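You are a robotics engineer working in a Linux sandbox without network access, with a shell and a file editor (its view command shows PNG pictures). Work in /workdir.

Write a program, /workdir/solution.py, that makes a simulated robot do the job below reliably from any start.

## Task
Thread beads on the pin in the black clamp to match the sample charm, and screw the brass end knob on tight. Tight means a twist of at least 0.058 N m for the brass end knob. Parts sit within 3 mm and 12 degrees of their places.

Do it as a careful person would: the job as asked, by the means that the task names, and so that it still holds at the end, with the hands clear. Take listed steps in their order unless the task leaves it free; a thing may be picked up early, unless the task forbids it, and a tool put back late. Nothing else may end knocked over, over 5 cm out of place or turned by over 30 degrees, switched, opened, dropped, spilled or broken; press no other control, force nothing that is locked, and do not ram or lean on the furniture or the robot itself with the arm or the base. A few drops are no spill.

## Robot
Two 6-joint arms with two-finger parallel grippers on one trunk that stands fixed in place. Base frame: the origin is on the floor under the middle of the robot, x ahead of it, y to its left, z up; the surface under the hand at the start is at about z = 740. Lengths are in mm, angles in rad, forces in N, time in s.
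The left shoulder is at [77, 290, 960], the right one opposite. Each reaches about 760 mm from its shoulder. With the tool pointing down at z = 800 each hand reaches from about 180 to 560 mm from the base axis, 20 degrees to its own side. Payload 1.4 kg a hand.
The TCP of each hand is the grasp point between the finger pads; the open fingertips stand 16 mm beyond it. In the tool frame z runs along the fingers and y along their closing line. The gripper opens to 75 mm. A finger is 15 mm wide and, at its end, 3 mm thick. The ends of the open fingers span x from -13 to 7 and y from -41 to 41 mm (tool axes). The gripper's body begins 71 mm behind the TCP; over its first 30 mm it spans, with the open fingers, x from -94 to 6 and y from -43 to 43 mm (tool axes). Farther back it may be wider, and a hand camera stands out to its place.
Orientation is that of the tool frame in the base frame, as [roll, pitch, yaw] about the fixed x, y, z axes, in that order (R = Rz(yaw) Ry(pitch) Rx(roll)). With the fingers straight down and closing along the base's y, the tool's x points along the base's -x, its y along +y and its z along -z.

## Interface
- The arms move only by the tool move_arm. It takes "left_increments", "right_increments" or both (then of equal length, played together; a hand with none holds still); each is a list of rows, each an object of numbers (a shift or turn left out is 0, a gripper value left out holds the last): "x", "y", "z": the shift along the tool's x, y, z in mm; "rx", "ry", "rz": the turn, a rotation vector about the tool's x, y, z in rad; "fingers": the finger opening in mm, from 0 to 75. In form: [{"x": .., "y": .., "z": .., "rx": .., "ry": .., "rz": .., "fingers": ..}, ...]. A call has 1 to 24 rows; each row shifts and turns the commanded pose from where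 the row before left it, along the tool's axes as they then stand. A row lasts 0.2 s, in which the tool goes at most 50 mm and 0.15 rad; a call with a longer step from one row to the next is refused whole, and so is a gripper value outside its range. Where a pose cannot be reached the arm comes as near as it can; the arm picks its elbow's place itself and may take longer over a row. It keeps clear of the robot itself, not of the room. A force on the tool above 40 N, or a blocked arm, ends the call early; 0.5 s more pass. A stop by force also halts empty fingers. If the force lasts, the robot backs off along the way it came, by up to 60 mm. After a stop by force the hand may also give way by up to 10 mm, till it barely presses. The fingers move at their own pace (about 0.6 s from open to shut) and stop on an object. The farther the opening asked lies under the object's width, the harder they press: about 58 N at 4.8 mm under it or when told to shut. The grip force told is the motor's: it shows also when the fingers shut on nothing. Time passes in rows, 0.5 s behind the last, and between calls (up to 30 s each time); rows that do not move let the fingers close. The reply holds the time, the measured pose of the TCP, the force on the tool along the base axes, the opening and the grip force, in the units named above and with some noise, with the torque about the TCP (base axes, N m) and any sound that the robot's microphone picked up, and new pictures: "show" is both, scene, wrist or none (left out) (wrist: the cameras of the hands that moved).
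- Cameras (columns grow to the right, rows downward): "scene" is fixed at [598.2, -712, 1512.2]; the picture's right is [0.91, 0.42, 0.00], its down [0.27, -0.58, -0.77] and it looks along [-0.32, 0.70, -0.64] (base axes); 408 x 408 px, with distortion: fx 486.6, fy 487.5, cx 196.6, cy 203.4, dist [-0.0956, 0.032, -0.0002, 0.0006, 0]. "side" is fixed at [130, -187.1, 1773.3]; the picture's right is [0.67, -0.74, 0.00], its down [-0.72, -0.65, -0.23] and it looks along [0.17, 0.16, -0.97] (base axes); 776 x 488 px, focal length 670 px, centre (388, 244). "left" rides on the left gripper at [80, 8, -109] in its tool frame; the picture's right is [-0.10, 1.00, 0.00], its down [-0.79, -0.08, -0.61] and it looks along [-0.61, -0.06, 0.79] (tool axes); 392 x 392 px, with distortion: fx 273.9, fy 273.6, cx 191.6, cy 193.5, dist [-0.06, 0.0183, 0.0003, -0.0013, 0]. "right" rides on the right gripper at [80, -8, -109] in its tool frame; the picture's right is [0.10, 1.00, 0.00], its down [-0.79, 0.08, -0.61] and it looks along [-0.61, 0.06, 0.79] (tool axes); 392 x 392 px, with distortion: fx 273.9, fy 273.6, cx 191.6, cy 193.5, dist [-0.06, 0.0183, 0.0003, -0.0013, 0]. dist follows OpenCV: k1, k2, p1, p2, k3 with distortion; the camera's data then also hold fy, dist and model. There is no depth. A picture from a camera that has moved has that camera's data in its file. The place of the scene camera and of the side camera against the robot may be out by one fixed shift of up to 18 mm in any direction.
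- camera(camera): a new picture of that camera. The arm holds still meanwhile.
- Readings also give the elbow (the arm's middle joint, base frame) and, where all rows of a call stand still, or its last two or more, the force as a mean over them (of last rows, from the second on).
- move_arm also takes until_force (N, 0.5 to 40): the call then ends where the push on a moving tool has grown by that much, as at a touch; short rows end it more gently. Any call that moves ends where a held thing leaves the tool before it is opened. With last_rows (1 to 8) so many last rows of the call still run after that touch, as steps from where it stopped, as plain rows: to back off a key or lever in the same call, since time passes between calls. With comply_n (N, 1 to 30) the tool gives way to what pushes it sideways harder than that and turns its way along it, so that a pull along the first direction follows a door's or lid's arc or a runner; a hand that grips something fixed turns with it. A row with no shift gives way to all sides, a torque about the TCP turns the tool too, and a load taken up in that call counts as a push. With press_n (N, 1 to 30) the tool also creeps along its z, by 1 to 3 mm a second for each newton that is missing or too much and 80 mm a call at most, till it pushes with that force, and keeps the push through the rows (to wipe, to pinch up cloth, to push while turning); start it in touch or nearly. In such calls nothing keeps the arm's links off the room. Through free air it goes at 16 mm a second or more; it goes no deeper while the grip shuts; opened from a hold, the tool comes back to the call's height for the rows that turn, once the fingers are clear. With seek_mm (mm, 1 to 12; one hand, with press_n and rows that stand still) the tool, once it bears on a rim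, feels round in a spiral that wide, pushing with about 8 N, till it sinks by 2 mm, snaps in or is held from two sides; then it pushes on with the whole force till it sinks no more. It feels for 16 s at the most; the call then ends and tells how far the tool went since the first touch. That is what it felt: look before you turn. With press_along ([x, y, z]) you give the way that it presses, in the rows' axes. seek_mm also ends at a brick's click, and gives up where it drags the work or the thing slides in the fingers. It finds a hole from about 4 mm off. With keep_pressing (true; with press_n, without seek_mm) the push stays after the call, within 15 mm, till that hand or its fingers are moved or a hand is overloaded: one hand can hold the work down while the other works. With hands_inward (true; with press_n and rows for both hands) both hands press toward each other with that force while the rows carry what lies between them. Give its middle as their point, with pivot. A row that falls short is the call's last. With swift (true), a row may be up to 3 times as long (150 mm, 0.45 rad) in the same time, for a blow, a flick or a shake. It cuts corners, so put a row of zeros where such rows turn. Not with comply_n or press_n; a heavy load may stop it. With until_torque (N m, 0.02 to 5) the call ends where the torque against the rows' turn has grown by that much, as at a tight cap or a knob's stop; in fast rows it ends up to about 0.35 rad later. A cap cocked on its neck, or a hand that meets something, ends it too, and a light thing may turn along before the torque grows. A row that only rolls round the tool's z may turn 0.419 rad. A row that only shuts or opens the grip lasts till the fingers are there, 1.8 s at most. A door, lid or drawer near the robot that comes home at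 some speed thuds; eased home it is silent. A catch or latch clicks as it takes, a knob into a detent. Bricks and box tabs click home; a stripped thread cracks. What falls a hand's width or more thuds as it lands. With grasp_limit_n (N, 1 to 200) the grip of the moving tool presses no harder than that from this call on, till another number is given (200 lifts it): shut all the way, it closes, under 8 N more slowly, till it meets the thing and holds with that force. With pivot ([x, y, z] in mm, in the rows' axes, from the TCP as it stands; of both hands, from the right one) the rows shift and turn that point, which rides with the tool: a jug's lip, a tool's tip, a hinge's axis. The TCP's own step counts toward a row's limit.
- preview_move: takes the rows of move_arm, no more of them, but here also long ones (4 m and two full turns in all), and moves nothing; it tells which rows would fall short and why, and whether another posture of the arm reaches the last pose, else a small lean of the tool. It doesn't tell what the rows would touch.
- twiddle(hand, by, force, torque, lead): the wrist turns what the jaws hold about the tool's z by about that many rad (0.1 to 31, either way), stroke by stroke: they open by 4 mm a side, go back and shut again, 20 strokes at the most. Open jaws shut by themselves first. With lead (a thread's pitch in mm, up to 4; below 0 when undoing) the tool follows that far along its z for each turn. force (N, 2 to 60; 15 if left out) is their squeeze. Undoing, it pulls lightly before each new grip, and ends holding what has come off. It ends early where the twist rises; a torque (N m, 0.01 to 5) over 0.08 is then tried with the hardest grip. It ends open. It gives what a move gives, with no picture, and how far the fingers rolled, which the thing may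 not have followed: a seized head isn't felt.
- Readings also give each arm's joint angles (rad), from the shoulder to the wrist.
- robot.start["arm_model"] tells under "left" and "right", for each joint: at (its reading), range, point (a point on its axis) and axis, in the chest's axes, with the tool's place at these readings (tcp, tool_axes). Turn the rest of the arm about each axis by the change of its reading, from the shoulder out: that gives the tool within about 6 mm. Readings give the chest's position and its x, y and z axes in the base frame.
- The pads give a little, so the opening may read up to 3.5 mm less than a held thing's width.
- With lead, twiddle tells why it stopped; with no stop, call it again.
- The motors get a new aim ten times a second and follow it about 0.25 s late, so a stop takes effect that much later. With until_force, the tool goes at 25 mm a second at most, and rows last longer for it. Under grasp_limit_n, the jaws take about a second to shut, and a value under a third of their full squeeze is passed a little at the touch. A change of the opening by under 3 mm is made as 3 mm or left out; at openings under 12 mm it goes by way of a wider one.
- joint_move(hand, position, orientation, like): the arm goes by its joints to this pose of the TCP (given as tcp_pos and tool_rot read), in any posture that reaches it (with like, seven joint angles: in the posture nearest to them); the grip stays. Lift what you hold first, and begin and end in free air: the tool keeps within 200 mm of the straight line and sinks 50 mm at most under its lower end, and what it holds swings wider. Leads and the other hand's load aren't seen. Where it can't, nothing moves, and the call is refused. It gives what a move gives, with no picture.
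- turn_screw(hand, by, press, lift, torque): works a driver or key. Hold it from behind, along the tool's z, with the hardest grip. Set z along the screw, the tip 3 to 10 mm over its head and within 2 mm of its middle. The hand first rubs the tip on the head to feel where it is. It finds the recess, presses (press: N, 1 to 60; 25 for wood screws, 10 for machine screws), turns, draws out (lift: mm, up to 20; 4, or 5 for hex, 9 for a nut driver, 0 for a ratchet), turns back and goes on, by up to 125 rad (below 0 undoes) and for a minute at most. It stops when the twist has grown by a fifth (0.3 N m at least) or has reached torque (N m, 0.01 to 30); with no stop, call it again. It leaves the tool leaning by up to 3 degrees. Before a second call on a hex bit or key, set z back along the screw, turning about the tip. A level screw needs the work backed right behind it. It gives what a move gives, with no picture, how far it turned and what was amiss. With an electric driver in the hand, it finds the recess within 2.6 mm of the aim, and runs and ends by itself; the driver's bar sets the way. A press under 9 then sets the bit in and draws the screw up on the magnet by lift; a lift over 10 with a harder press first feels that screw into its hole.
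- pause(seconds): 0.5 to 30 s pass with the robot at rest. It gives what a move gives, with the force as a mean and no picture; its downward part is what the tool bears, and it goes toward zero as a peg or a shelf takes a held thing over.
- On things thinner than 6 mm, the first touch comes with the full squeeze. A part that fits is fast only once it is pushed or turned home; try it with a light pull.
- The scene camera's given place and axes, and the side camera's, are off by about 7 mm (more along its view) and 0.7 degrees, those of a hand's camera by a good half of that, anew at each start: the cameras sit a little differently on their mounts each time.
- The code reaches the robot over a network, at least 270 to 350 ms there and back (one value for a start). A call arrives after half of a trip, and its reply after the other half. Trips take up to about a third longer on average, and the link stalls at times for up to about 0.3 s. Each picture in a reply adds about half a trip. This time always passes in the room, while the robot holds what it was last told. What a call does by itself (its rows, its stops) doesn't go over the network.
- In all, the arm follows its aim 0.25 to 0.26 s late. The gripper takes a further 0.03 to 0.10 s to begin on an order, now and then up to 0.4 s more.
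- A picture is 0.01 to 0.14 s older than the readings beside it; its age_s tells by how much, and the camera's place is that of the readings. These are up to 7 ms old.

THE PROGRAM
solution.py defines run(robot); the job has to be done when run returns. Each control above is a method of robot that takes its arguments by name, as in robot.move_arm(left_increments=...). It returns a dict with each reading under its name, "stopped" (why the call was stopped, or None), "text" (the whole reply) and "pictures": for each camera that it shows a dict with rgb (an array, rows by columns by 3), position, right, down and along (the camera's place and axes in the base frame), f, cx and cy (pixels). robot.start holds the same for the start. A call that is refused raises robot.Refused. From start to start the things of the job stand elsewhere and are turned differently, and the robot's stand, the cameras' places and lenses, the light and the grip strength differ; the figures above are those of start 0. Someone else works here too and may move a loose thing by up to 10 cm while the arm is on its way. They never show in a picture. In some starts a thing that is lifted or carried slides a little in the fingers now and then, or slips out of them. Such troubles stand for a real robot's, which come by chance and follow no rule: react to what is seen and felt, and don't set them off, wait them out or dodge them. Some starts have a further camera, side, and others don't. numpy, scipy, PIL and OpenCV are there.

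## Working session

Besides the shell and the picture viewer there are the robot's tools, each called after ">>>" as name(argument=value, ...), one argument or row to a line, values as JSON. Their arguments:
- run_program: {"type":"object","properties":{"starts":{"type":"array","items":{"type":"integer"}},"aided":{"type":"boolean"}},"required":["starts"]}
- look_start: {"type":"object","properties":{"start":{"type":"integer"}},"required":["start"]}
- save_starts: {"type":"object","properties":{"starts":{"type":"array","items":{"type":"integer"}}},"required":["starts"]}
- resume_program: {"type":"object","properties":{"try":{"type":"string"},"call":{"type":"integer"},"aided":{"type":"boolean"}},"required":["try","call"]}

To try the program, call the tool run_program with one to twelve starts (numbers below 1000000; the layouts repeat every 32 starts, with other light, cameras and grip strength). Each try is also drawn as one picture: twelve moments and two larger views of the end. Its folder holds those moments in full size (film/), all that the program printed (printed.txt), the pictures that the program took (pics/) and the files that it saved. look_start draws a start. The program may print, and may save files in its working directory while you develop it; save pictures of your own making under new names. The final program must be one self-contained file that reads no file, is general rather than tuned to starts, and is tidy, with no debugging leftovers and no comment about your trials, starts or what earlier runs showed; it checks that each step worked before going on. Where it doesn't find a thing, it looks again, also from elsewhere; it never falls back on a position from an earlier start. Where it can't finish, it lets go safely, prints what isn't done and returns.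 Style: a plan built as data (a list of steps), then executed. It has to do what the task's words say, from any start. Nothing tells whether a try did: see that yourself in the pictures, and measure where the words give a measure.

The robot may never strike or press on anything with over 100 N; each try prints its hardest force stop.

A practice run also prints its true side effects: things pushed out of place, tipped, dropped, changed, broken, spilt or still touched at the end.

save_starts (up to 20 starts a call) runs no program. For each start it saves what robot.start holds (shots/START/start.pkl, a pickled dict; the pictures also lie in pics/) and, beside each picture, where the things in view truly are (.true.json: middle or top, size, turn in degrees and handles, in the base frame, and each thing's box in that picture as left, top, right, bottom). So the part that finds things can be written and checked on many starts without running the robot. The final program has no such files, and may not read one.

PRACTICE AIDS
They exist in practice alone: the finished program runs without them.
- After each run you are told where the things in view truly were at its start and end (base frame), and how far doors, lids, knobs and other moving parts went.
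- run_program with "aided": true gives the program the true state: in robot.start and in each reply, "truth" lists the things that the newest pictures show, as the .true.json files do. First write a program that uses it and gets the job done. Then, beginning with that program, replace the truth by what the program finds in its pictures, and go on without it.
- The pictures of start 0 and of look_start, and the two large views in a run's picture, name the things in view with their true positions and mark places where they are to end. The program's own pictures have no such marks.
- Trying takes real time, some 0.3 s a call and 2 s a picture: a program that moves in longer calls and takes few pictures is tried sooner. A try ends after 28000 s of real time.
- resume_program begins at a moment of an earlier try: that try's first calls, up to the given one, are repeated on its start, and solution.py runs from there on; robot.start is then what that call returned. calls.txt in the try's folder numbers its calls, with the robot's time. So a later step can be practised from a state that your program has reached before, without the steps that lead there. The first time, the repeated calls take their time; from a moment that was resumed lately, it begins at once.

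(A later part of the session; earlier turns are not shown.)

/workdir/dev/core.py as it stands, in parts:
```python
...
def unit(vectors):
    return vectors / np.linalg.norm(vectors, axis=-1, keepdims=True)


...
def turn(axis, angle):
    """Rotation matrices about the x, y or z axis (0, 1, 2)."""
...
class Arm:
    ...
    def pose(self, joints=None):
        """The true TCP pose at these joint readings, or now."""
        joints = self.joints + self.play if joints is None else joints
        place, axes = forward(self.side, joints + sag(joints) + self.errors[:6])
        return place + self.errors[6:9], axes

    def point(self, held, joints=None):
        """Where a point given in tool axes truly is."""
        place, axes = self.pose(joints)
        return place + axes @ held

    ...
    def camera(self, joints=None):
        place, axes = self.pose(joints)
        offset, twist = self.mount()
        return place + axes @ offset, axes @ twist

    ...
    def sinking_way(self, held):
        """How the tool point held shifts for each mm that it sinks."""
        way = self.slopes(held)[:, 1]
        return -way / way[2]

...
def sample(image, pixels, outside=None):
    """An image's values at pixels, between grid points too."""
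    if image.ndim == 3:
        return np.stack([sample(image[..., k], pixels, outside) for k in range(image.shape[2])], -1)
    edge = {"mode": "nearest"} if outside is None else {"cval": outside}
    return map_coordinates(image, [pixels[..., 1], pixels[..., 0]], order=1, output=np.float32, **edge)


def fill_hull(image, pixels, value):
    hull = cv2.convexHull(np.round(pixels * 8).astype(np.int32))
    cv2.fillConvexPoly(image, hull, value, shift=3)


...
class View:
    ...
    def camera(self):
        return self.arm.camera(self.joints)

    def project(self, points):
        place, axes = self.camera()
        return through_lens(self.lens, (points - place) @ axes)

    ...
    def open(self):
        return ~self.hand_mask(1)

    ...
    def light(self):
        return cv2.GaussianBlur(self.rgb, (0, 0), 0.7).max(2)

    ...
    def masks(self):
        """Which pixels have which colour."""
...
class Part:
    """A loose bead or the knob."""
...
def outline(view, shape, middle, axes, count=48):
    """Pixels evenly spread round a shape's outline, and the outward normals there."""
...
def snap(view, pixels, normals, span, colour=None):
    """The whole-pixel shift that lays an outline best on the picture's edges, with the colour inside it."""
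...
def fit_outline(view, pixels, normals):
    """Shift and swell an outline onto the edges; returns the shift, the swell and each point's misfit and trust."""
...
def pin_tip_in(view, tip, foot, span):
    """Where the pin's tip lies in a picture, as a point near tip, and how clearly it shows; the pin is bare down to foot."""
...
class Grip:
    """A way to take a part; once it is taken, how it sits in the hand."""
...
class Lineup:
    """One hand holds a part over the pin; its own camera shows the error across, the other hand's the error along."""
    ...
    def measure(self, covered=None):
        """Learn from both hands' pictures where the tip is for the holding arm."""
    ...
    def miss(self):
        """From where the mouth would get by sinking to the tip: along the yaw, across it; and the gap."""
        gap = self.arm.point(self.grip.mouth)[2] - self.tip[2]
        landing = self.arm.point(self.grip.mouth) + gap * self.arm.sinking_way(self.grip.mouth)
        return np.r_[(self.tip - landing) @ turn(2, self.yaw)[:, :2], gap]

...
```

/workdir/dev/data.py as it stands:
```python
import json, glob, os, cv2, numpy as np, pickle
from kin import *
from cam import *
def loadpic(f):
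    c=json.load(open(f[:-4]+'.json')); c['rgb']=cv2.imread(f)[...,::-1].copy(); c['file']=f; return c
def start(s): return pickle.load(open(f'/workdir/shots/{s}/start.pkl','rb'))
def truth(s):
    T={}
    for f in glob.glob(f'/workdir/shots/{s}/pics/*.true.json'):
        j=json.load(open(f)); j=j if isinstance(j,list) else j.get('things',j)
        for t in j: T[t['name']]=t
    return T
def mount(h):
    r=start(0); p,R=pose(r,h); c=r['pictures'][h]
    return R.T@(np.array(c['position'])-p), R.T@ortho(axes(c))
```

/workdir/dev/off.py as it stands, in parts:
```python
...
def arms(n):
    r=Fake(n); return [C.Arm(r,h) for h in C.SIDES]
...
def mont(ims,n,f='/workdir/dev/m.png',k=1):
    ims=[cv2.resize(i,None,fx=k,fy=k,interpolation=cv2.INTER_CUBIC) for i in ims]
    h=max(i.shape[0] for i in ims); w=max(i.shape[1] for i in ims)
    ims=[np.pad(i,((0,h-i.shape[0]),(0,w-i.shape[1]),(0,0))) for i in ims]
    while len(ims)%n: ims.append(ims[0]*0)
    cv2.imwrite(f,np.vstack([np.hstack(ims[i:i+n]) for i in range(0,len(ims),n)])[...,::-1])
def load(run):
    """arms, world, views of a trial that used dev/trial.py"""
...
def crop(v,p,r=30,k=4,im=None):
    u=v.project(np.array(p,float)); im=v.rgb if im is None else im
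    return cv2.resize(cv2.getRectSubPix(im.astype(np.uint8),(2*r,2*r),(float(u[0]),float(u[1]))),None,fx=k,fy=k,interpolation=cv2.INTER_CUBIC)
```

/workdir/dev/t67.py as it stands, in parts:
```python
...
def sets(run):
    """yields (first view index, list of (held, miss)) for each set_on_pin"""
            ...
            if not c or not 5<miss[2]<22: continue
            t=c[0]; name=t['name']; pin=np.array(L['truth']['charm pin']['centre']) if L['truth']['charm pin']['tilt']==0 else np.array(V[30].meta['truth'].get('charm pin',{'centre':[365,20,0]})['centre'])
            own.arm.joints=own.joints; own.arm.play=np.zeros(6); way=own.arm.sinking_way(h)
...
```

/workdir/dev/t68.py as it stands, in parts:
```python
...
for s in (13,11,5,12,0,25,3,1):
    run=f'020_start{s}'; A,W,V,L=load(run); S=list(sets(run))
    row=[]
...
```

```bash
cd /workdir/dev; cat > t70.py <<'E'
from t67 import *
# overlay the reckoned and the true outline on the watcher's picture
ims=[]
for s in (13,11,5,12,0,25,3,1):
    run=f'020_start{s}'; A,W,V,L=load(run); S=[x for x in sets(run) if len(x[1])>1 and V[x[0]].arm.name=='right']
    for first,rows in S[:1]+S[-2:]:
        own,side=V[first+2],V[first+3]; h,miss,f=rows[1]; T={**side.meta['truth'],**own.meta['truth']}
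        place,axes=own.arm.pose(own.joints); mid=place+axes@h
        t=min(T.values(),key=lambda t:np.linalg.norm(t['centre']-mid)); shape={'round':C.ROUND,'cube':C.CUBE,'barrel':C.BARREL,'end':C.KNOB}[t['name'].split()[1]]
        pin=np.r_[L['truth']['charm pin']['centre'][:2],900] if s else np.array([365,20,900.])
        tip,cl=C.pin_tip_in(side,np.r_[W.pin,900],np.r_[W.pin,892 if shape is C.KNOB else 875],12)
        own.arm.joints=own.joints; own.arm.play=np.zeros(6); way=own.arm.sinking_way(h); R=C.turn(2,np.arctan2(-axes[0,1],axes[1,1]))
        est=tip-R@np.r_[miss[:2],0]-miss[2]*way+shape.below*C.UP
        true=tip+t['centre']-pin
        k=6; r=22; c=np.r_[W.pin,908]; im=crop(side,c,r=r,k=k); u=side.project(c)
        def px(p): return ((p-u+r-0.5)+0.5)*k-0.5
        for m,col in ((est,(255,0,0)),(true,(0,200,0))):
            for p in px(C.outline(side,shape,m,C.turn(2,np.radians(t['yaw'])))[0]): cv2.circle(im,tuple(int(x) for x in p.round()),1,col,-1)
        cv2.circle(im,tuple(int(x) for x in px(side.project(tip)).round()),2,(0,0,255),-1)
        cv2.putText(im,str(s),(3,20),0,0.7,(255,0,0),2); ims.append(im)
mont(ims,6)
E
python t70.py
```

```text
(no output)
```

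View /workdir/dev/m.png

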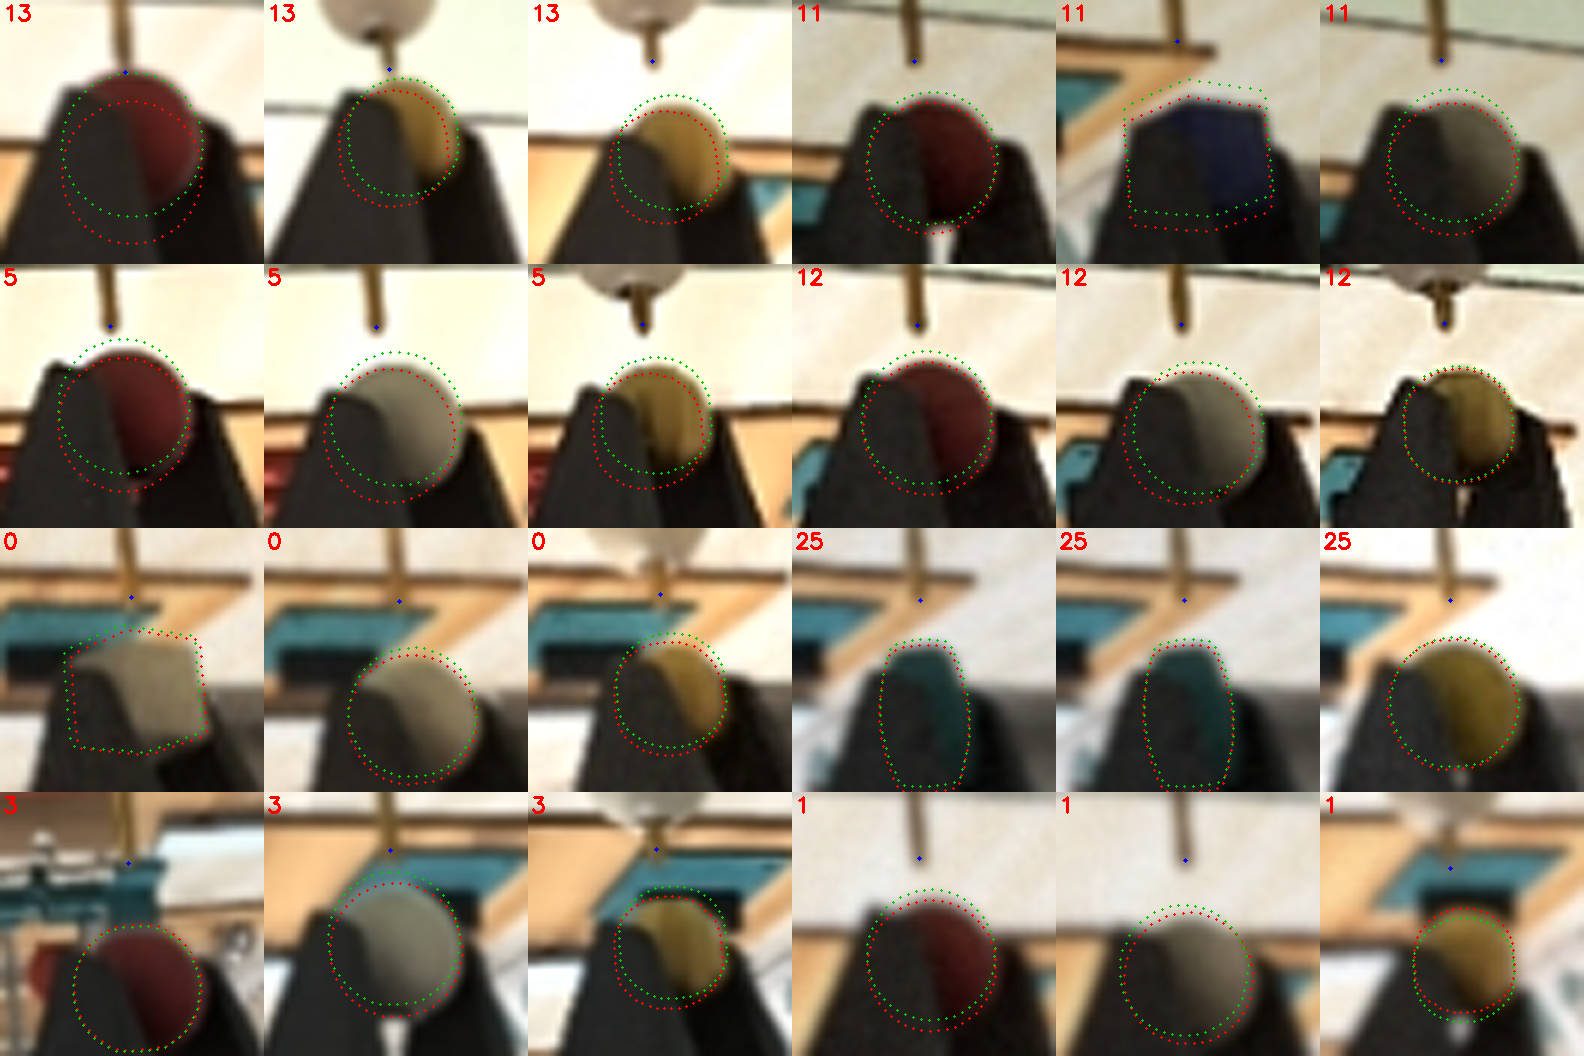

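```bash
cd /workdir/dev; cat > t71.py <<'E'
from t67 import *
def swell(view,shape,middle):
    hidden=np.zeros(view.light.shape,np.uint8)
    C.fill_hull(hidden,view.project(middle+C.box((-30,30),(-6,6),[0])[:,:2]@[C.UP,C.unit(np.cross(C.UP,middle-view.camera()[0]))]),1)
    pix,nor=C.outline(view,shape,middle,np.eye(3),64); sh=C.sample(hidden,pix)<0.5; pix,nor=pix[sh],nor[sh]
    s=C.snap(view,pix,nor,3); f,sw,mis,tr=C.fit_outline(view,pix+s,nor)
    out=C.sample(view.rgb,pix+s+f+3*nor); return sw,np.median(out,0),tr.mean()
for s in (13,11,5,12,0,25,3,1):
    run=f'020_start{s}'; A,W,V,L=load(run); S=[x for x in sets(run) if len(x[1])>1]
    for first,rows in S[-2:]:
      for k in range(0,min(len(rows),30),4):
        own,side=V[first+2*k],V[first+2*k+1]; h,miss,f=rows[k]; T={**side.meta['truth'],**own.meta['truth']}
        place,axes=own.arm.pose(own.joints); mid=place+axes@h
        t=min(T.values(),key=lambda t:np.linalg.norm(t['centre']-mid))
        if 'knob' not in t['name'] or miss[2]<5: continue
        tip,cl=C.pin_tip_in(side,np.r_[W.pin,900],np.r_[W.pin,892],12)
        sw,out,tr=swell(side,C.ROUND,tip-17*C.UP)
        print(s,side.arm.name,'swell %.2f'%sw,out,'%.2f'%tr)
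E
python t71.py
```

```text
13 left swell -0.23 [251.7  254.41 231.46] 0.79
13 left swell -0.23 [222.74 227.14 204.49] 0.79
13 left swell -0.23 [238.8  243.75 219.7 ] 0.80
13 left swell -0.19 [225.   231.11 206.4 ] 0.78
13 left swell -0.17 [218.89 225.25 200.94] 0.78
13 left swell -0.29 [252.75 254.57 232.73] 0.79
13 left swell -0.22 [223.95 229.78 204.74] 0.78
13 left swell -0.19 [236.06 239.18 215.59] 0.79
13 left swell -0.20 [250.71 253.47 228.65] 0.79
13 left swell -0.15 [232.1  238.84 213.81] 0.78
13 left swell -0.14 [231.54 237.94 212.69] 0.78
13 left swell -0.15 [232.36 238.56 213.17] 0.78
11 right swell -0.05 [143.12 132.74 101.89] 0.67
5 left swell -0.12 [245.12 253.18 221.32] 0.80
5 left swell -0.02 [242.22 251.   219.88] 0.81
5 left swell -0.04 [223.97 231.42 201.11] 0.80
12 left swell -0.05 [210.24 218.   191.83] 0.84
12 left swell 0.00 [233.46 242.87 212.72] 0.85
12 left swell -0.02 [216.92 224.17 198.05] 0.84
0 left swell -0.23 [254.43 246.51 225.46] 0.74
0 left swell -0.11 [240.26 228.54 206.68] 0.76
0 left swell -0.22 [253.7  242.16 219.55] 0.76
0 left swell 0.07 [189.2  196.9  173.28] 0.48
0 left swell 0.13 [190.55 196.38 170.1 ] 0.37
25 right swell 0.10 [163.25 157.   135.75] 0.73
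3 left swell -0.12 [237.34 229.23 213.76] 0.80
3 left swell -0.05 [244.29 235.76 220.17] 0.81
1 left swell -0.28 [239.43 229.67 214.75] 0.75
1 left swell -0.08 [242.98 236.94 221.07] 0.75
1 left swell -0.02 [234.39 206.9  202.48] 0.74
```

```bash
cd /workdir/dev; cat > t72.py <<'E'
from t67 import *
ims=[]
run='020_start13'; A,W,V,L=load(run); S=[x for x in sets(run) if len(x[1])>1]
for (first,rows),k in ((S[-2],4),(S[-2],15),(S[-1],3),(S[-1],7)):
    own,side=V[first+2*k],V[first+2*k+1]; h,miss,f=rows[k]; T={**side.meta['truth'],**own.meta['truth']}
    place,axes=own.arm.pose(own.joints); mid=place+axes@h; t=T['brass end knob']; shape=C.KNOB
    pin=np.array([465,70,900.]); R=C.turn(2,np.arctan2(-axes[0,1],axes[1,1]))
    own.arm.joints=own.joints; own.arm.play=np.zeros(6); way=own.arm.sinking_way(h)
    print(first+2*k,'miss',miss,'way',way,'true rel',np.array(t['centre'])-pin,'est rel',-R@np.r_[miss[:2],0]-miss[2]*way+shape.below*C.UP)
    for v,r,kk in ((own,40,5),(side,20,10)):
        tip,cl=C.pin_tip_in(v,np.r_[W.pin,900],np.r_[W.pin,892],12)
        est=tip-R@np.r_[miss[:2],0]-miss[2]*way+shape.below*C.UP; true=tip+t['centre']-pin
        c=np.r_[W.pin,906]; im=crop(v,c,r=r,k=kk); u=v.project(c)
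        def px(p): return ((p-u+r-0.5)+0.5)*kk-0.5
        for m,col in ((est,(255,0,0)),(true,(0,200,0))):
            for p in px(C.outline(v,shape,m,np.eye(3))[0]): cv2.circle(im,tuple(int(x) for x in p.round()),1,col,-1)
        for z in range(-20,20,2): cv2.circle(im,tuple(int(x) for x in px(v.project(tip+z*C.UP)).round()),1+(z==0),(0,0,255),-1)
        ims.append(im)
mont(ims,4)
E
python t72.py
```

```text
206 miss [-0.07  0.1   9.02] way [-0.07 -0.05 -1.  ] true rel [ 2.  3. 16.] est rel [ 0.72  0.49 17.32]
228 miss [ 0.07 -0.46  8.3 ] way [-0.07 -0.05 -1.  ] true rel [ 1.  3. 15.] est rel [ 0.12  0.62 16.6 ]
302 miss [ 0.23 -0.05 10.02] way [-0.06 -0.05 -1.  ] true rel [ 1.  4. 17.] est rel [ 0.47  0.33 18.32]
310 miss [-1.52  0.06 10.41] way [-0.06 -0.05 -1.  ] true rel [ 2.  5. 17.] est rel [ 1.29  1.91 18.71]
```

View /workdir/dev/m.png

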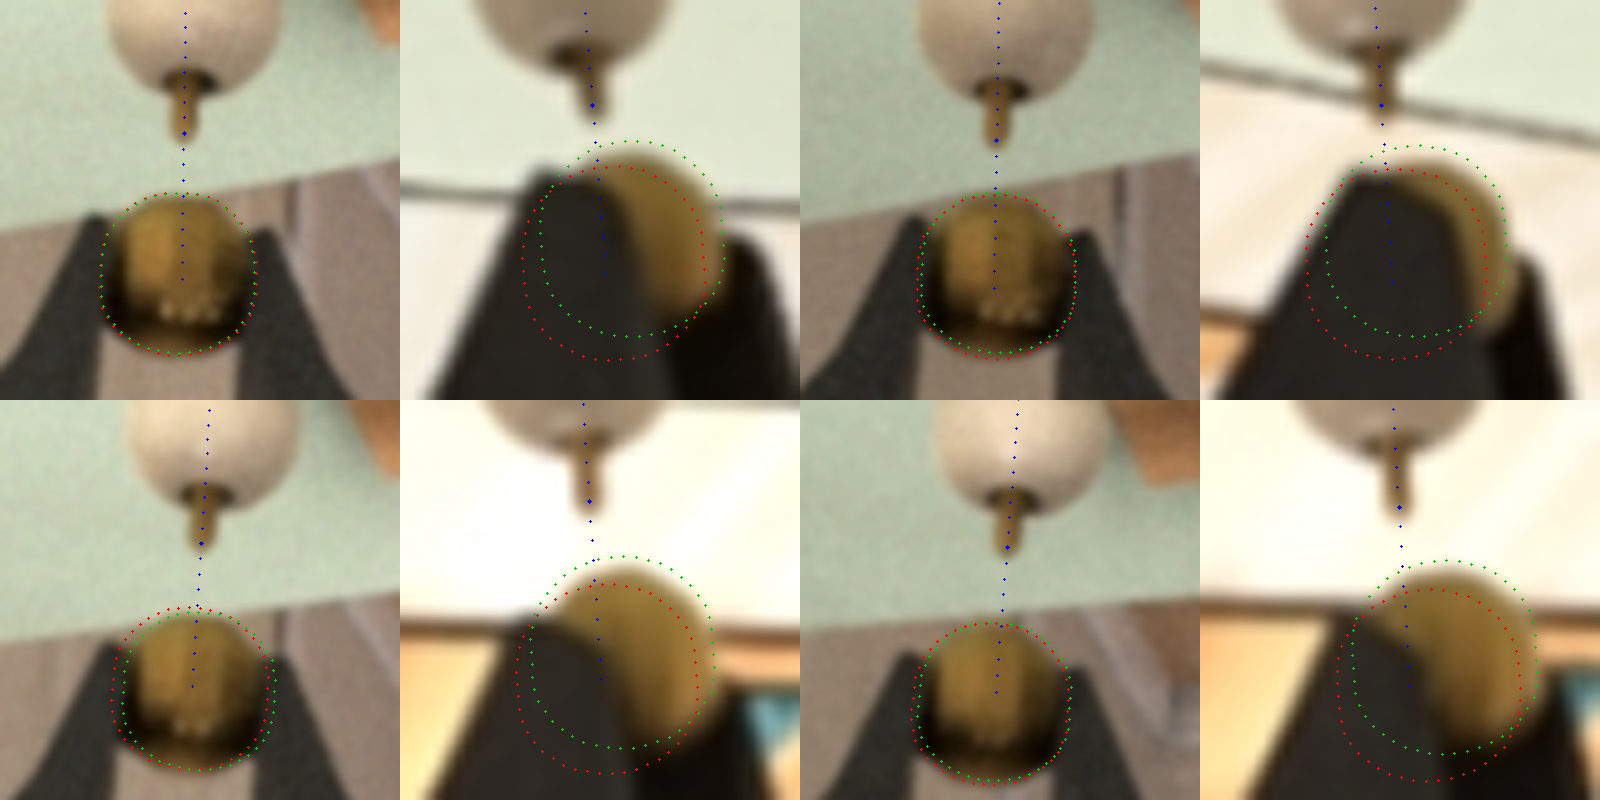

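```bash
cd /workdir/dev; cat > t73.py <<'E'
from t67 import *
ims=[]
run='020_start13'; A,W,V,L=load(run); S=[x for x in sets(run) if len(x[1])>1]; W.stack_top=892.5
sa=C.seen_aside; REC=[]
def seen_aside(view,part,middle,axes,way,hidden,rise):
    r=sa(view,part,middle,axes,way,hidden,rise); REC.append((view,middle,axes,way,hidden,r)); return r
C.seen_aside=seen_aside
first,rows=S[-1]; arm=V[first].arm
place,axes=arm.pose(V[first].joints)
part=C.Part('gold',np.zeros(3),shape=C.KNOB,axes=np.eye(3)); g=C.Grip(arm,part,0,np.radians(36),rows[0][0],25,0); arm.opening=16; arm.reply={'right_width':16}
lu=C.Lineup(W,g,np.arctan2(-axes[0,1],axes[1,1]))
for k in range(4):
    own,side=V[first+2*k],V[first+2*k+1]; arm.joints=own.joints; arm.play=np.zeros(6); arm.look=lambda:own; side.arm.look=lambda:side
    lu.measure(None if k==0 else 0); print('   logged',rows[k])
    v,mid,ax,way,hidden,((far,high),sc)=REC[-1]
    r=20;kk=10; c=np.r_[W.pin,906]; im=crop(v,c,r=r,k=kk); u=v.project(c)
    def px(p): return ((p-u+r-0.5)+0.5)*kk-0.5
    P=C.outline(v,C.KNOB,mid+far*way+high*C.UP,ax)[0]
    for p in P: cv2.circle(im,tuple(int(x) for x in px(p).round()),2,(255,0,0) if C.sample(hidden,p[None])[0]<0.5 else (255,255,255),-1)
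    for z in range(-20,20,2): cv2.circle(im,tuple(int(x) for x in px(v.project(lu.watched_tip+z*C.UP)).round()),1+(z==0),(0,0,255),-1)
    ims.append(im); ims.append(crop(v,c,r=r,k=kk,im=np.dstack([v.masks['gold'],v.masks['black'],v.open])*255))
mont(ims,4)
E
python t73.py
```

```text
 hold [ 2.15  0.04 10.69] [0.86 0.07 0.54] fault 0.15 0.14
  pin right [ 1.72 -1.61 -1.26] clarity 1.09
  pin left [-0.59  1.3  -3.37] clarity 1.07
 measure far 4.28 high 0.18 score 0.75 tip [465.21  66.08 900.8 ] miss [-4.99 -3.61 17.13]
   logged (array([ 2.15,  0.04, 10.69]), array([-3.23, -3.46, 16.83]), array([4.38, 0.27, 0.75]))
 hold [ 3.01  0.11 11.23] [ 0.14 -0.03  0.09] fault 0.10 0.10
  pin right [-1.42  0.71  0.18] clarity 1.04
  pin left [-0.14 -0.03 -0.04] clarity 1.17
 measure far -1.46 high 0.50 score 0.76 tip [464.3   68.03 900.3 ] miss [-0.03  1.3   9.05]
   logged (array([ 3.02,  0.14, 11.23]), array([1.67, 1.42, 9.3 ]), array([-1.54,  0.48,  0.76]))
 hold [ 3.15  0.08 11.32] [ 0.02 -0.16  0.02] fault 0.12 0.13
  pin right [-0.15  0.35  0.45] clarity 1.01
  pin left [0.05 0.01 0.01] clarity 1.15
 measure far -0.17 high -0.03 score 0.78 tip [464.12  68.3  900.32] miss [-1.8   0.11  9.78]
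   logged (array([ 3.15,  0.11, 11.31]), array([ 0.28,  0.48, 10.23]), array([-0.07,  0.02,  0.78]))
 hold [ 3.18 -0.08 11.34] [ 0.01 -0.    0.  ] fault 0.12 0.13
  pin right [-0.11  0.04 -0.03] clarity 1.03
  pin left [-0.11  0.   -0.09] clarity 1.17
 measure far 0.01 high 0.11 score 0.78 tip [464.01  68.34 900.22] miss [-1.67 -0.31  9.49]
   logged (array([ 3.19, -0.02, 11.34]), array([ 0.23, -0.05, 10.02]), array([-0.02,  0.1 ,  0.78]))
```

View /workdir/dev/m.png

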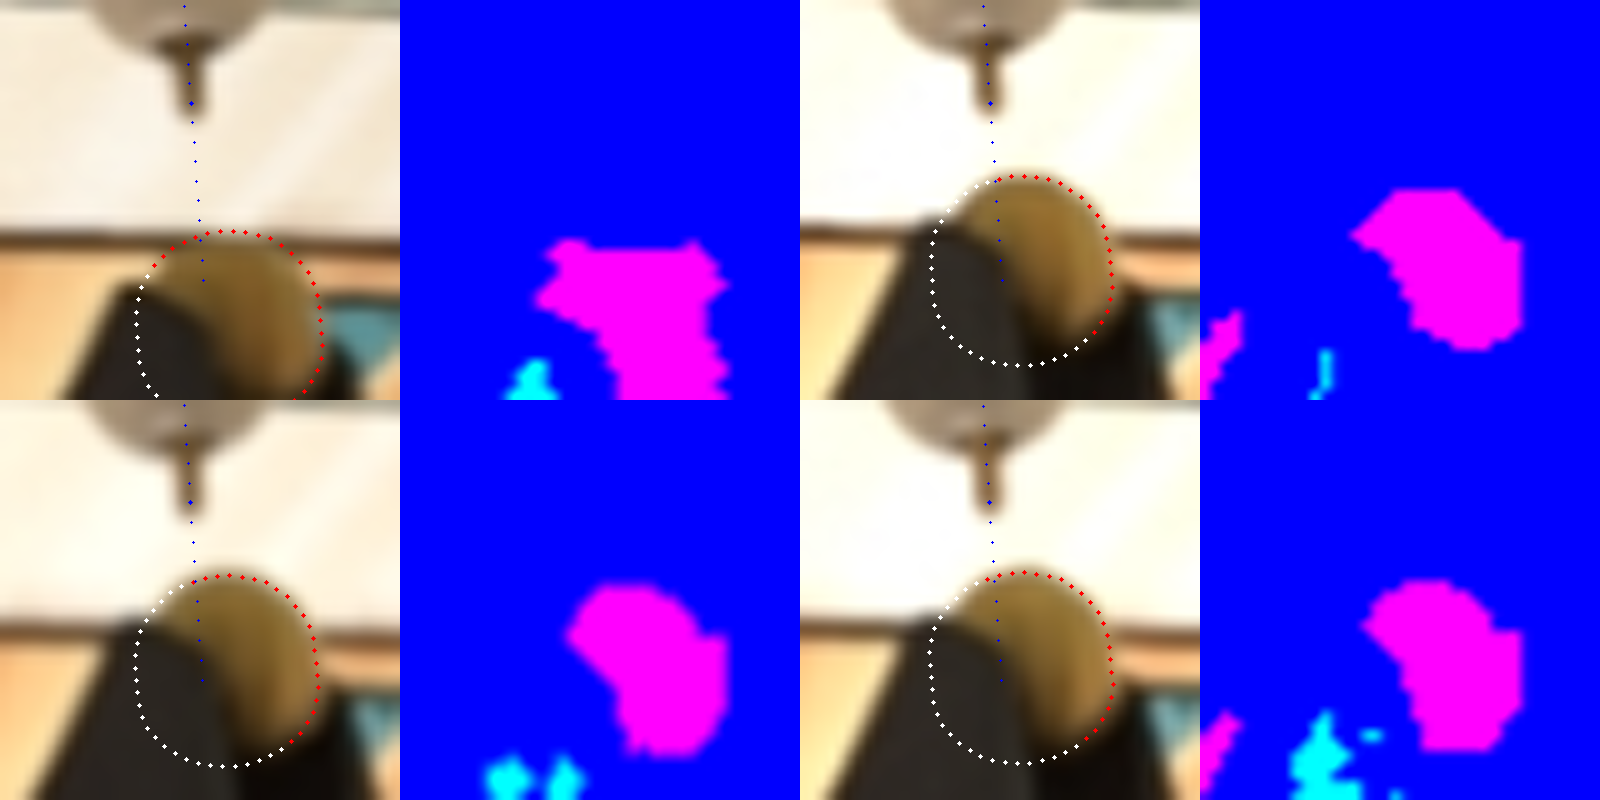

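```bash
cd /workdir/dev; sed -n '/== put_down  t=1706/,+50p' ../runs/020_start13/say.txt | cut -c1-170; cat > t74.py <<'E'
from t67 import *
run='020_start13'; A,W,V,L=load(run)
S=[s for s in L['sent'] if s['arm']=='right']
for i in (293,294,295,296,298,300,302):
    v=V[i]; d=[np.abs(s['after']-v.joints).max() for s in S]; s=S[int(np.argmin(d))]
    p,a=v.arm.pose(v.joints); print(i,v.tag,np.degrees(v.joints-s['after']),'pitch %.1f roll %.1f'%(np.degrees(np.arccos(-a[2,2])),np.degrees(a[2,1])), v.meta['truth'].get('brass end knob',{}).get('tilt'))
E
python t74.py
```

```text
== put_down  t=1706 pic=278
 berth [570. -90.] [22.38 36.  ] tilt 1
 hold [3.01 0.17 9.89] [-0.1  -0.01 -0.06] fault 0.11 0.11
== seat_knob  t=1740 pic=279
 knob on pin? (np.float64(0.08265025987460153), np.float64(-2.2123099649077172e-05))
== inspect gold t=1747 pic=281
identify right gold knob [572.22 -89.8  746.79] tilt 0 fault 0.15 [0.39 0.29 0.45]
identify right gold knob [572.15 -89.23 746.12] tilt 0 fault 0.12 [0.61 0.51 0.62 0.25 0.61 0.74 0.59]
== pick gold knob right [20. 36.] open 31 cost 0.7 t=1776 pic=288 [572.15 -89.23 746.12] ('brass end knob', [572.0, -90.0, 748.0], 90.0, 0)
 sight [ 0.22 -0.55  0.  ] fill 0.75 fault 0.11
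 sight [-0.8  -0.18 -0.17] fill 0.74 fault 0.10
 sight [0.16 0.28 0.06] fill 0.75 fault 0.11
 touch 0.2 [-0.24  1.38 -2.03] [-3.42, -2.21, 6.46]
 sight [-3.18  0.66 -0.  ] fill 0.71 fault 0.12
 sight [-0.24  0.63  0.06] fill 0.70 fault 0.16
 at False [-0.93  0.63  0.89]
 sight [ 0.13 -0.3   0.22] fill 0.70 fault 0.16
 at False [-0.69 -0.64  1.46]
 sight [ 0.07 -0.23 -0.12] fill 0.70 fault 0.18
 at False [-0.78 -0.3   1.05]
 width 15.8 18.7
 hold [ 2.11 -0.   10.66] [0.04 0.04 0.02] fault 0.12 0.12
== set_on_pin   t=1868 pic=296
 hold [ 2.15  0.04 10.69] [0.87 0.1  0.54] fault 0.14 0.14
  pin right [ 1.72 -1.61 -1.26] clarity 1.09
  pin left [-0.59  1.3  -3.37] clarity 1.07
 measure far 4.38 high 0.27 score 0.75 tip [465.17  66.   900.76] miss [-3.23 -3.46 16.83]
 hold [ 3.02  0.14 11.23] [ 0.13 -0.04  0.08] fault 0.11 0.11
  pin right [-1.41  0.73  0.23] clarity 1.02
  pin left [-0.14 -0.03 -0.04] clarity 1.17
 measure far -1.54 high 0.48 score 0.76 tip [464.3   68.03 900.28] miss [1.67 1.42 9.3 ]
 hold [ 3.15  0.11 11.31] [ 0.04 -0.12  0.03] fault 0.13 0.13
  pin right [-0.14  0.36  0.46] clarity 1.01
  pin left [0.05 0.01 0.01] clarity 1.15
 measure far -0.07 high 0.02 score 0.78 tip [464.07  68.2  900.26] miss [ 0.28  0.48 10.23]
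 hold [ 3.19 -0.02 11.34] [ 0.01 -0.    0.01] fault 0.12 0.12
  pin right [-0.1   0.07  0.04] clarity 1.04
  pin left [-0.11  0.   -0.09] clarity 1.17
 measure far -0.02 high 0.10 score 0.78 tip [463.97  68.27 900.16] miss [ 0.23 -0.05 10.02]
 hold [ 3.2  -0.02 11.35] [-0.05  0.15 -0.04] fault 0.12 0.12
  pin right [ 1.2   0.93 -0.51] clarity 1.01
  pin left [ 2.44  0.93 -3.36] clarity 1.22
 measure far -2.09 high 0.43 score 0.77 tip [465.48  69.88 899.72] miss [-0.51 -0.58  0.76]
 SUNK False -0.3 [-0.59 -0.55 -0.76] [-4.43, -3.45, 2.52]
 hold [ 3.15  0.12 11.31] [-0.02  0.05 -0.02] fault 0.12 0.12
  pin right [ 0.75 -1.25 -1.41] clarity 1.08
  pin left [-0.4   1.28 -3.3 ] clarity 1.06
 measure far 4.22 high 0.03 score 0.76 tip [464.3   66.45 900.75] miss [-2.46 -1.56 14.57]
 hold [ 3.13  0.18 11.3 ] [ 0.06 -0.05  0.04] fault 0.13 0.13
  pin right [-1.45  0.75  0.41] clarity 1.02
  pin left [ 0.18 -0.01  0.17] clarity 1.17
293 pick [ 0.2   0.36 -0.46  0.18 -0.05  0.45] pitch 35.6 roll 0.9 0
294 pick [ 0.34  0.24 -0.46  0.17 -0.15  0.1 ] pitch 35.7 roll 0.8 0
295 pick [ 0.11  0.37 -0.51  0.14  0.04 -0.08] pitch 34.8 roll 0.1 2
296 set_on_pin   [ 0.28 -0.09  0.34 -0.56 -0.13 -0.31] pitch 35.9 roll 0.6 2
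298 set_on_pin   [ 0.08 -0.47  0.51 -0.58 -0.02  0.23] pitch 34.1 roll -0.9 5
300 set_on_pin   [-0.02  0.34 -0.6  -0.25  0.16  0.09] pitch 34.5 roll 0.2 4
302 set_on_pin   [ 0.2  -0.48  0.3  -0.44  0.13  0.48] pitch 34.5 roll 0.5 4
```

```bash
cd /workdir/dev; cat > t74.py <<'E'
from t67 import *
run='020_start13'; A,W,V,L=load(run)
calls=open(f'/workdir/runs/{run}/calls.txt').read().split('\n')
v=V[302]; print(v.file); n=int(v.file.split('/')[-1].split('_')[0]); print('\n'.join(c[:150] for c in calls[n-4:n+3]))
print(open(v.file.replace('.png','.json')).read()[:900])
E
python t74.py
```

```text
/workdir/runs/020_start13/pics/1217_right.png
1214 1994.3 s camera
1215 1996.5 s move_arm
1216 1998.1 s move_arm
1217 1999.9 s move_arm
1218 2001.6 s move_arm
1219 2003.3 s move_arm
1220 2005.0 s move_arm
{"position": [416.3, -51.8, 972.7], "right": [-0.9267, 0.3741, -0.0366], "down": [0.0893, 0.3138, 0.9453], "along": [0.3651, 0.8727, -0.3242], "f": 273.9, "cx": 191.6, "cy": 193.5, "fy": 273.6, "dist": [-0.06, 0.0183, 0.0003, -0.0013, 0], "model": "radial", "age_s": 0.103}
```

```bash
cd /workdir/dev; cat > t74.py <<'E'
from t67 import *
run='020_start13'; A,W,V,L=load(run); a=A[1]
for s in L['sent']:
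    if s['arm']=='right' and 1868<s['t']<1925: print('%.1f'%s['t'],s['rows'],np.degrees(s['after']),a.point(np.array([3,0,11.]),s['after']))
for i in (296,298,300,302,304):
    print(i,np.degrees(V[i].joints),a.point(np.array([3,0,11.]),V[i].joints),V[i].meta['truth']['brass end knob']['centre'])
E
python t74.py
```

```text
1871.9 11 [ 39.2   44.95 -36.89 -38.94  15.66  21.05] [462.27  73.34 938.18]
1873.8 5 [ 39.08  44.65 -31.49 -43.11  15.46  21.03] [460.66  69.76 915.17]
1875.4 4 [ 39.08  44.72 -31.67 -43.03  15.4   20.93] [460.96  69.86 915.47]
1877.1 4 [ 39.11  43.54 -31.43 -43.9   15.27  21.  ] [463.76  71.92 926.37]
1884.5 6 [ 39.15  43.69 -31.55 -43.49  13.66  21.06] [465.93  67.92 924.4 ]
1886.2 4 [ 39.23  44.32 -31.7  -43.05  13.6   21.5 ] [464.65  67.12 918.64]
1887.9 4 [ 39.25  44.4  -31.7  -43.04  13.66  21.84] [464.54  67.21 917.93]
1889.5 4 [ 39.31  44.38 -31.64 -43.11  13.59  22.79] [465.09  67.19 917.84]
1892.4 4 [ 39.3   44.47 -31.79 -43.08  13.7   20.43] [463.47  68.46 917.92]
1894.1 4 [ 39.29  44.34 -31.6  -43.53  13.67  20.45] [464.5   69.09 918.67]
1897.0 4 [ 39.31  44.33 -31.51 -43.61  13.69  19.96] [463.97  69.4  918.37]
1900.4 7 [ 39.41  45.39 -31.61 -43.6   13.59  19.98] [463.15  69.59 909.07]
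1901.9 3 [ 39.43  45.42 -31.63 -43.62  13.58  19.97] [463.14  69.79 908.87]
1903.4 3 [ 39.43  45.58 -31.65 -44.19  13.61  19.97] [464.76  71.33 908.41]
1907.0 8 [ 39.01  44.94 -32.25 -43.05  15.38  21.04] [463.31  70.69 916.89]
1908.7 4 [ 39.04  44.86 -32.32 -42.95  15.39  21.19] [463.12  70.9  917.91]
1910.4 4 [ 38.98  44.72 -32.08 -43.2   15.35  21.11] [463.64  70.5  918.13]
1912.0 4 [ 38.95  44.81 -32.37 -43.03  15.28  21.08] [464.25  70.4  918.73]
1913.7 4 [ 38.76  44.19 -32.39 -43.    15.32  21.09] [465.76  69.35 924.65]
1916.6 4 [ 38.84  44.27 -32.43 -42.62  15.29  23.41] [465.93  68.17 923.51]
1918.3 4 [ 38.98  45.1  -32.56 -42.52  15.18  23.83] [465.24  68.48 916.36]
1920.1 4 [ 38.97  44.88 -32.21 -42.75  15.27  25.63] [466.23  67.86 916.7 ]
1921.8 4 [ 38.93  44.85 -32.2  -42.66  15.42  25.73] [465.92  67.67 916.8 ]
1923.5 4 [ 38.88  44.88 -32.27 -42.64  15.38  25.58] [466.33  67.36 916.9 ]
296 [ 39.08  44.   -32.21 -43.66  15.23  20.81] [465.29  72.83 926.42] [465.0, 77.0, 925.0]
298 [ 39.23  44.76 -32.27 -42.96  13.84  22.67] [466.21  68.29 917.99] [467.0, 71.0, 916.0]
300 [ 39.28  44.81 -32.38 -43.33  13.86  20.53] [465.72  70.65 918.78] [467.0, 73.0, 917.0]
302 [ 39.29  44.81 -32.32 -43.35  13.83  19.98] [465.2   70.73 918.39] [466.0, 74.0, 917.0]
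304 [ 39.41  46.04 -32.54 -43.85  13.78  20.03] [466.06  72.66 908.95] [468.0, 75.0, 908.0]
```

```bash
cd /workdir/dev; cat > t75.py <<'E'
from off import *
from scipy.spatial.transform import Rotation as Ro
for n in (0,1,3,5,11,12,13,25,2,4,6,7):
    s=start(n); out=[]
    for a in arms(n):
        p=s['pictures'][a.name]; R=Ro.from_euler('xyz',s[a.name+'_tool_rot']).as_matrix(); t=np.array(s[a.name+'_tcp_pos'])
        G=np.column_stack([p[k] for k in ('right','down','along')])
        out+=[(np.array(p['position'])-t)@R,np.degrees(Ro.from_matrix(a.camera_axes.T@R.T@G).as_rotvec())]
    print(n,*out)
print(s['left_tcp_pos'],s['left_tool_rot'],{k:v for k,v in p.items() if k!='rgb'})
E
python t75.py; cat > t76.py <<'E'
from t67 import *
for run in sys.argv[1:]:
  A,W,V,L=load(run)
  for a in A:
    S=np.array([s['after'] for s in L['sent'] if s['arm']==a.name]); P=a.point(np.zeros(3),S); D=[]
    for v in V:
        if v.arm is a and v.tag.startswith(('inspect','read','survey')):
            p,ax=a.pose(v.joints); i=np.linalg.norm(P-p,axis=1).argmin(); D.append(np.r_[(p-P[i])@ax,np.degrees(v.joints-S[i])])
    print(run,a.name,np.median(D,0),np.std(D,0)[:3])
E
python t76.py 020_start{0,1,3,5,11,12,13,25}
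```

```text
0 [  80.04    7.83 -109.04] [ 0.02 -0.01  0.02] [  80.54   -7.67 -109.59] [0.02 0.03 0.  ]
1 [  79.95    8.23 -108.96] [-0.05 -0.02 -0.01] [  79.99   -8.47 -109.02] [-0.06  0.1  -0.02]
3 [  79.97    8.08 -108.76] [ 0.02 -0.08 -0.05] [  80.     -8.59 -109.01] [-0.02  0.01 -0.06]
5 [  79.41    7.59 -108.83] [-0.   -0.07  0.11] [  78.96   -8.57 -107.32] [-0.09  0.02  0.05]
11 [  80.44    8.02 -108.84] [-0.07 -0.02  0.13] [  79.78   -7.24 -109.14] [-0.05  0.1   0.05]
12 [  80.33    7.62 -109.22] [-0.1   0.02  0.08] [  80.09   -7.27 -109.18] [-0.17 -0.02  0.08]
13 [  80.25    7.94 -108.76] [-0.05 -0.07 -0.01] [  79.17   -7.17 -107.9 ] [-0.05  0.08  0.01]
25 [  79.97    8.02 -109.  ] [-0.1  -0.02  0.09] [  80.05   -8.38 -109.12] [-0.09 -0.05  0.08]
2 [  80.15    8.33 -109.26] [-0.09 -0.08  0.01] [  79.13   -7.71 -109.18] [-0.04 -0.03 -0.03]
4 [  79.73    7.73 -108.89] [-0.1  -0.14 -0.02] [  80.25   -8.66 -109.32] [-0.13 -0.1  -0.08]
6 [  80.11    7.54 -109.07] [0.01 0.02 0.1 ] [  80.75   -7.68 -109.39] [-0.09  0.08  0.1 ]
7 [  79.92    7.36 -109.07] [-0.08  0.02  0.08] [  80.82   -8.07 -109.07] [-0.06  0.06 -0.01]
[230.8, 142.9, 1032.5] [-3.126, -0.002, 3.131] {'position': array([ 174.7, -104.3, 1110.6]), 'right': array([-0.12,  0.99, -0.  ]), 'down': array([0.78, 0.09, 0.62]), 'along': array([ 0.61,  0.07, -0.79]), 'f': 273.9, 'cx': 191.6, 'cy': 193.5, 'fy': 273.6, 'dist': array([-0.06,  0.02,  0.  , -0.  ,  0.  ]), 'model': 'radial', 'age_s': 0.025}
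020_start0 left [ 0.14  0.17  0.01  0.07 -0.    0.01 -0.03  0.02  0.02] [0.6  0.65 0.3 ]
020_start0 right [ 0.35 -0.05 -0.36 -0.06 -0.16  0.13 -0.05  0.06  0.02] [0.72 0.68 0.36]
020_start1 left [-0.36  0.36 -0.04  0.03 -0.05  0.02 -0.07 -0.04 -0.09] [0.61 0.79 0.42]
020_start1 right [-0.04 -0.55 -0.3  -0.14 -0.17  0.15 -0.11  0.    0.09] [0.87 0.86 0.65]
020_start3 left [ 0.12  0.65  0.22  0.16 -0.01  0.06 -0.08 -0.07 -0.12] [0.54 0.67 0.27]
020_start3 right [ 0.26 -0.62 -0.16 -0.11 -0.03 -0.03  0.08 -0.01  0.13] [0.53 0.9  0.36]
020_start5 left [-0.34  0.29  0.04  0.07  0.05 -0.08 -0.03  0.02 -0.1 ] [0.52 0.85 0.34]
020_start5 right [-0.73 -0.51  1.59 -0.1   0.22 -0.02 -0.3   0.03  0.02] [0.5  0.93 0.49]
020_start11 left [ 0.16  0.24  0.03  0.09 -0.12  0.21 -0.12  0.01 -0.03] [0.6  0.68 0.4 ]
020_start11 right [-0.5   0.12 -0.28 -0.06  0.02 -0.13  0.03  0.02 -0.04] [0.61 0.77 0.31]
020_start12 left [ 0.37  0.42 -0.29  0.06 -0.17  0.12 -0.16  0.02 -0.05] [0.49 0.68 0.33]
020_start12 right [-0.73  0.03 -0.26 -0.02 -0.04 -0.06 -0.04 -0.06 -0.04] [0.67 0.7  0.35]
020_start13 left [ 0.47  0.57 -0.08  0.08 -0.11  0.18 -0.08  0.02  0.02] [0.52 0.8  0.35]
020_start13 right [-1.24  0.04  1.16  0.01  0.31 -0.22 -0.1  -0.03 -0.  ] [0.72 0.82 0.31]
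020_start25 left [-0.26  0.37  0.1   0.12 -0.01  0.03 -0.09  0.02 -0.12] [0.62 0.83 0.39]
020_start25 right [ 0.18 -1.29 -0.32 -0.22 -0.15  0.17 -0.13 -0.02  0.09] [0.72 0.74 0.42]
```

```bash
cd /workdir/dev; sed -n '/== pick cream round right \[10. 40/,+42p' ../runs/020_start5/say.txt | grep -v "  pin " | cut -c1-140; grep "lean" ../runs/020_start5/say.txt | tr -d '\n' | sed 's/  lean//g'; echo; echo; sed -n '/== pick gold round right \[70. 48/,+42p' ../runs/020_start1/say.txt | grep -v "  pin "| cut -c1-140;  grep "lean" ../runs/020_start1/say.txt | tr -d '\n' | sed 's/  lean//g'; for s in 0 3 11 12 13 25; do echo; grep "lean" ../runs/020_start$s/say.txt | tr -d '\n' | sed 's/  lean//g'; done
```

```text
== pick cream round right [10. 40.] open 35 cost 0.8 t=732 pic=125 [ 694.28 -247.63  749.23] ('cream round bead', [694.0, -245.0, 749.0], 14
 sight [-0.73 -0.32 -0.21] fill 0.66 fault 0.19
 sight [-0.35 -1.75 -0.22] fill 0.66 fault 0.21
 sight [-0.08 -0.65 -0.08] fill 0.61 fault 0.22
 touch 0.6 [ 0.5  -0.05 -1.63] [-9.59, -0.61, 4.6]
 sight [-3.6   0.06 -0.  ] fill 0.59 fault 0.19
 sight [ 0.12 -0.02  1.43] fill 0.56 fault 0.28
 at True [-0.86  0.16  1.35]
 width 20.5 16.5
 hold [1.98 0.   8.95] [-0.26 -0.04 -0.18] fault 0.26 0.26
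  lean -1
== set_on_pin   t=765 pic=131
 hold [ 1.72 -0.04  8.78] [ 0.23 -0.09  0.17] fault 0.14 0.13
  lean -2
 measure far 4.51 high 1.97 score 0.62 tip [512.05 -37.9  899.44] miss [-3.69  0.53 19.86]
 hold [ 1.96 -0.13  8.95] [ 0. -0.  0.] fault 0.14 0.13
  lean -24
 measure far 0.42 high 0.40 score 0.74 tip [513.01 -38.72 899.04] miss [-0.   -5.01 10.97]
 hold [ 1.96 -0.13  8.95] [-0.01  0.01 -0.01] fault 0.14 0.14
  lean -27
 measure far -0.19 high 0.06 score 0.74 tip [513.24 -38.59 898.99] miss [ 0.46 -0.9  11.35]
 hold [ 1.96 -0.12  8.94] [ 0.   -0.02  0.  ] fault 0.14 0.14
 measure far 0.54 high -0.12 score 0.74 tip [513.14 -39.12 899.11] miss [-0.29 -0.09 10.8 ]
 hold [ 1.96 -0.14  8.95] [-0.01  0.   -0.01] fault 0.15 0.15
 measure far -2.18 high 0.89 score 0.73 tip [515.91 -37.61 898.22] miss [0.56 0.12 3.73]
 SUNK False -2.8 [ 0.24  0.38 -3.73] [-4.82, -2.04, 2.74]
 hold [ 1.94 -0.14  8.94] [ 0.02 -0.05  0.02] fault 0.14 0.14
 measure far 4.27 high 2.19 score 0.64 tip [512.8  -37.59 899.81] miss [-1.42 -0.74 16.15]
 hold [ 1.97 -0.19  8.96] [-0.    0.02 -0.  ] fault 0.14 0.14
 2 2 1 2 2 -1 -0 1 -0 -1 -2 -24 -27 -0 -2 -0 1

== pick gold round right [70. 48.] open 35 cost 2.8 t=541 pic=101 [593.37  97.74 747.75] ('yellow round bead', [595.0, 96.0, 749.0], 25.0, 0
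 sight [ 1.82 -0.19  0.12] fill 0.74 fault 0.12
 sight [-0.82 -0.66 -0.36] fill 0.78 fault 0.15
 sight [ 0.22 -0.48 -0.23] fill 0.81 fault 0.24
 touch -0.9 [ 0.84  0.34 -2.99] [-6.13, -4.01, 3.94]
 sight [-1.99  1.11  0.  ] fill 0.74 fault 0.29
 sight [ 0.22 -0.03  1.22] fill 0.77 fault 0.27
 at True [-0.78 -0.28  1.98]
 width 20.5 16.6
 hold [ 1.29 -0.    8.46] [0.23 0.01 0.15] fault 0.14 0.14
  lean -19
== set_on_pin   t=588 pic=107
 hold [1.52 0.01 8.61] [-0.14 -0.19 -0.08] fault 0.24 0.24
  lean -39
 measure far 5.78 high 1.79 score 0.71 tip [460.11  68.1  897.54] miss [-4.46 -0.58 20.91]
 hold [ 1.38 -0.18  8.54] [-0.04 -0.11 -0.02] fault 0.28 0.28
  lean -39
 measure far 0.13 high -1.14 score 0.71 tip [461.37  67.72 898.68] miss [ 0.25 -1.87  8.87]
 hold [ 1.34 -0.28  8.52] [ 0.01 -0.04  0.01] fault 0.29 0.27
 measure far 0.48 high 0.14 score 0.72 tip [461.78  67.16 898.55] miss [-0.45 -0.69  9.57]
 hold [ 1.35 -0.33  8.53] [-0.   -0.03  0.  ] fault 0.29 0.29
  lean -40
 measure far -0.07 high 0.13 score 0.70 tip [461.69  67.24 898.41] miss [-0.24 -0.15 10.47]
 hold [ 1.35 -0.36  8.53] [-0.    0.01 -0.  ] fault 0.30 0.30
 measure far 5.01 high 4.42 score 0.60 tip [464.23  61.77 893.99] miss [-11.81   0.55   4.02]
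 SUNK False 0.4 [-12.18   0.79  -4.02] [-5.99, -4.42, 4.09]
 hold [ 1.34 -0.34  8.53] [-0.01  0.02 -0.01] fault 0.29 0.30
 measure far 5.38 high 1.70 score 0.73 tip [460.23  68.86 898.63] miss [-4.5   1.52 18.53]
 hold [ 1.33 -0.32  8.52] [0.01 0.04 0.  ] fault 0.30 0.30
 -2 -4 -2 -3 -3 -19 -39 -39 -40 0 1 0 -0 -1 -21 2 2 2 2 2
 6 6 4 -1 -2 -3 -2 -3 -0 -3 -3 -3 -19 4 2 1 1 1 1
 1 -0 -0 -1 0 -1 -1 -1 -1 -1 -2 -1 -1 -3 -1
 -3 -3 -4 -3 -3 -1 3 4 3 3 3 1 2 -4 -3 -3 -2
 -1 -0 1 1 -2 -0 -1 -1 0 -4 -6 -0 -2 -2
 5 13 13 12 11 12 13 15 -4 -0 0 -3 3 -2 -1 0 4 29 26 -3 -2 -1 -1 -1 -4
 0 -2 -2 -2 -2 -2 0 -2 -1 -1 -2 -2 2 -1 1 -0
```

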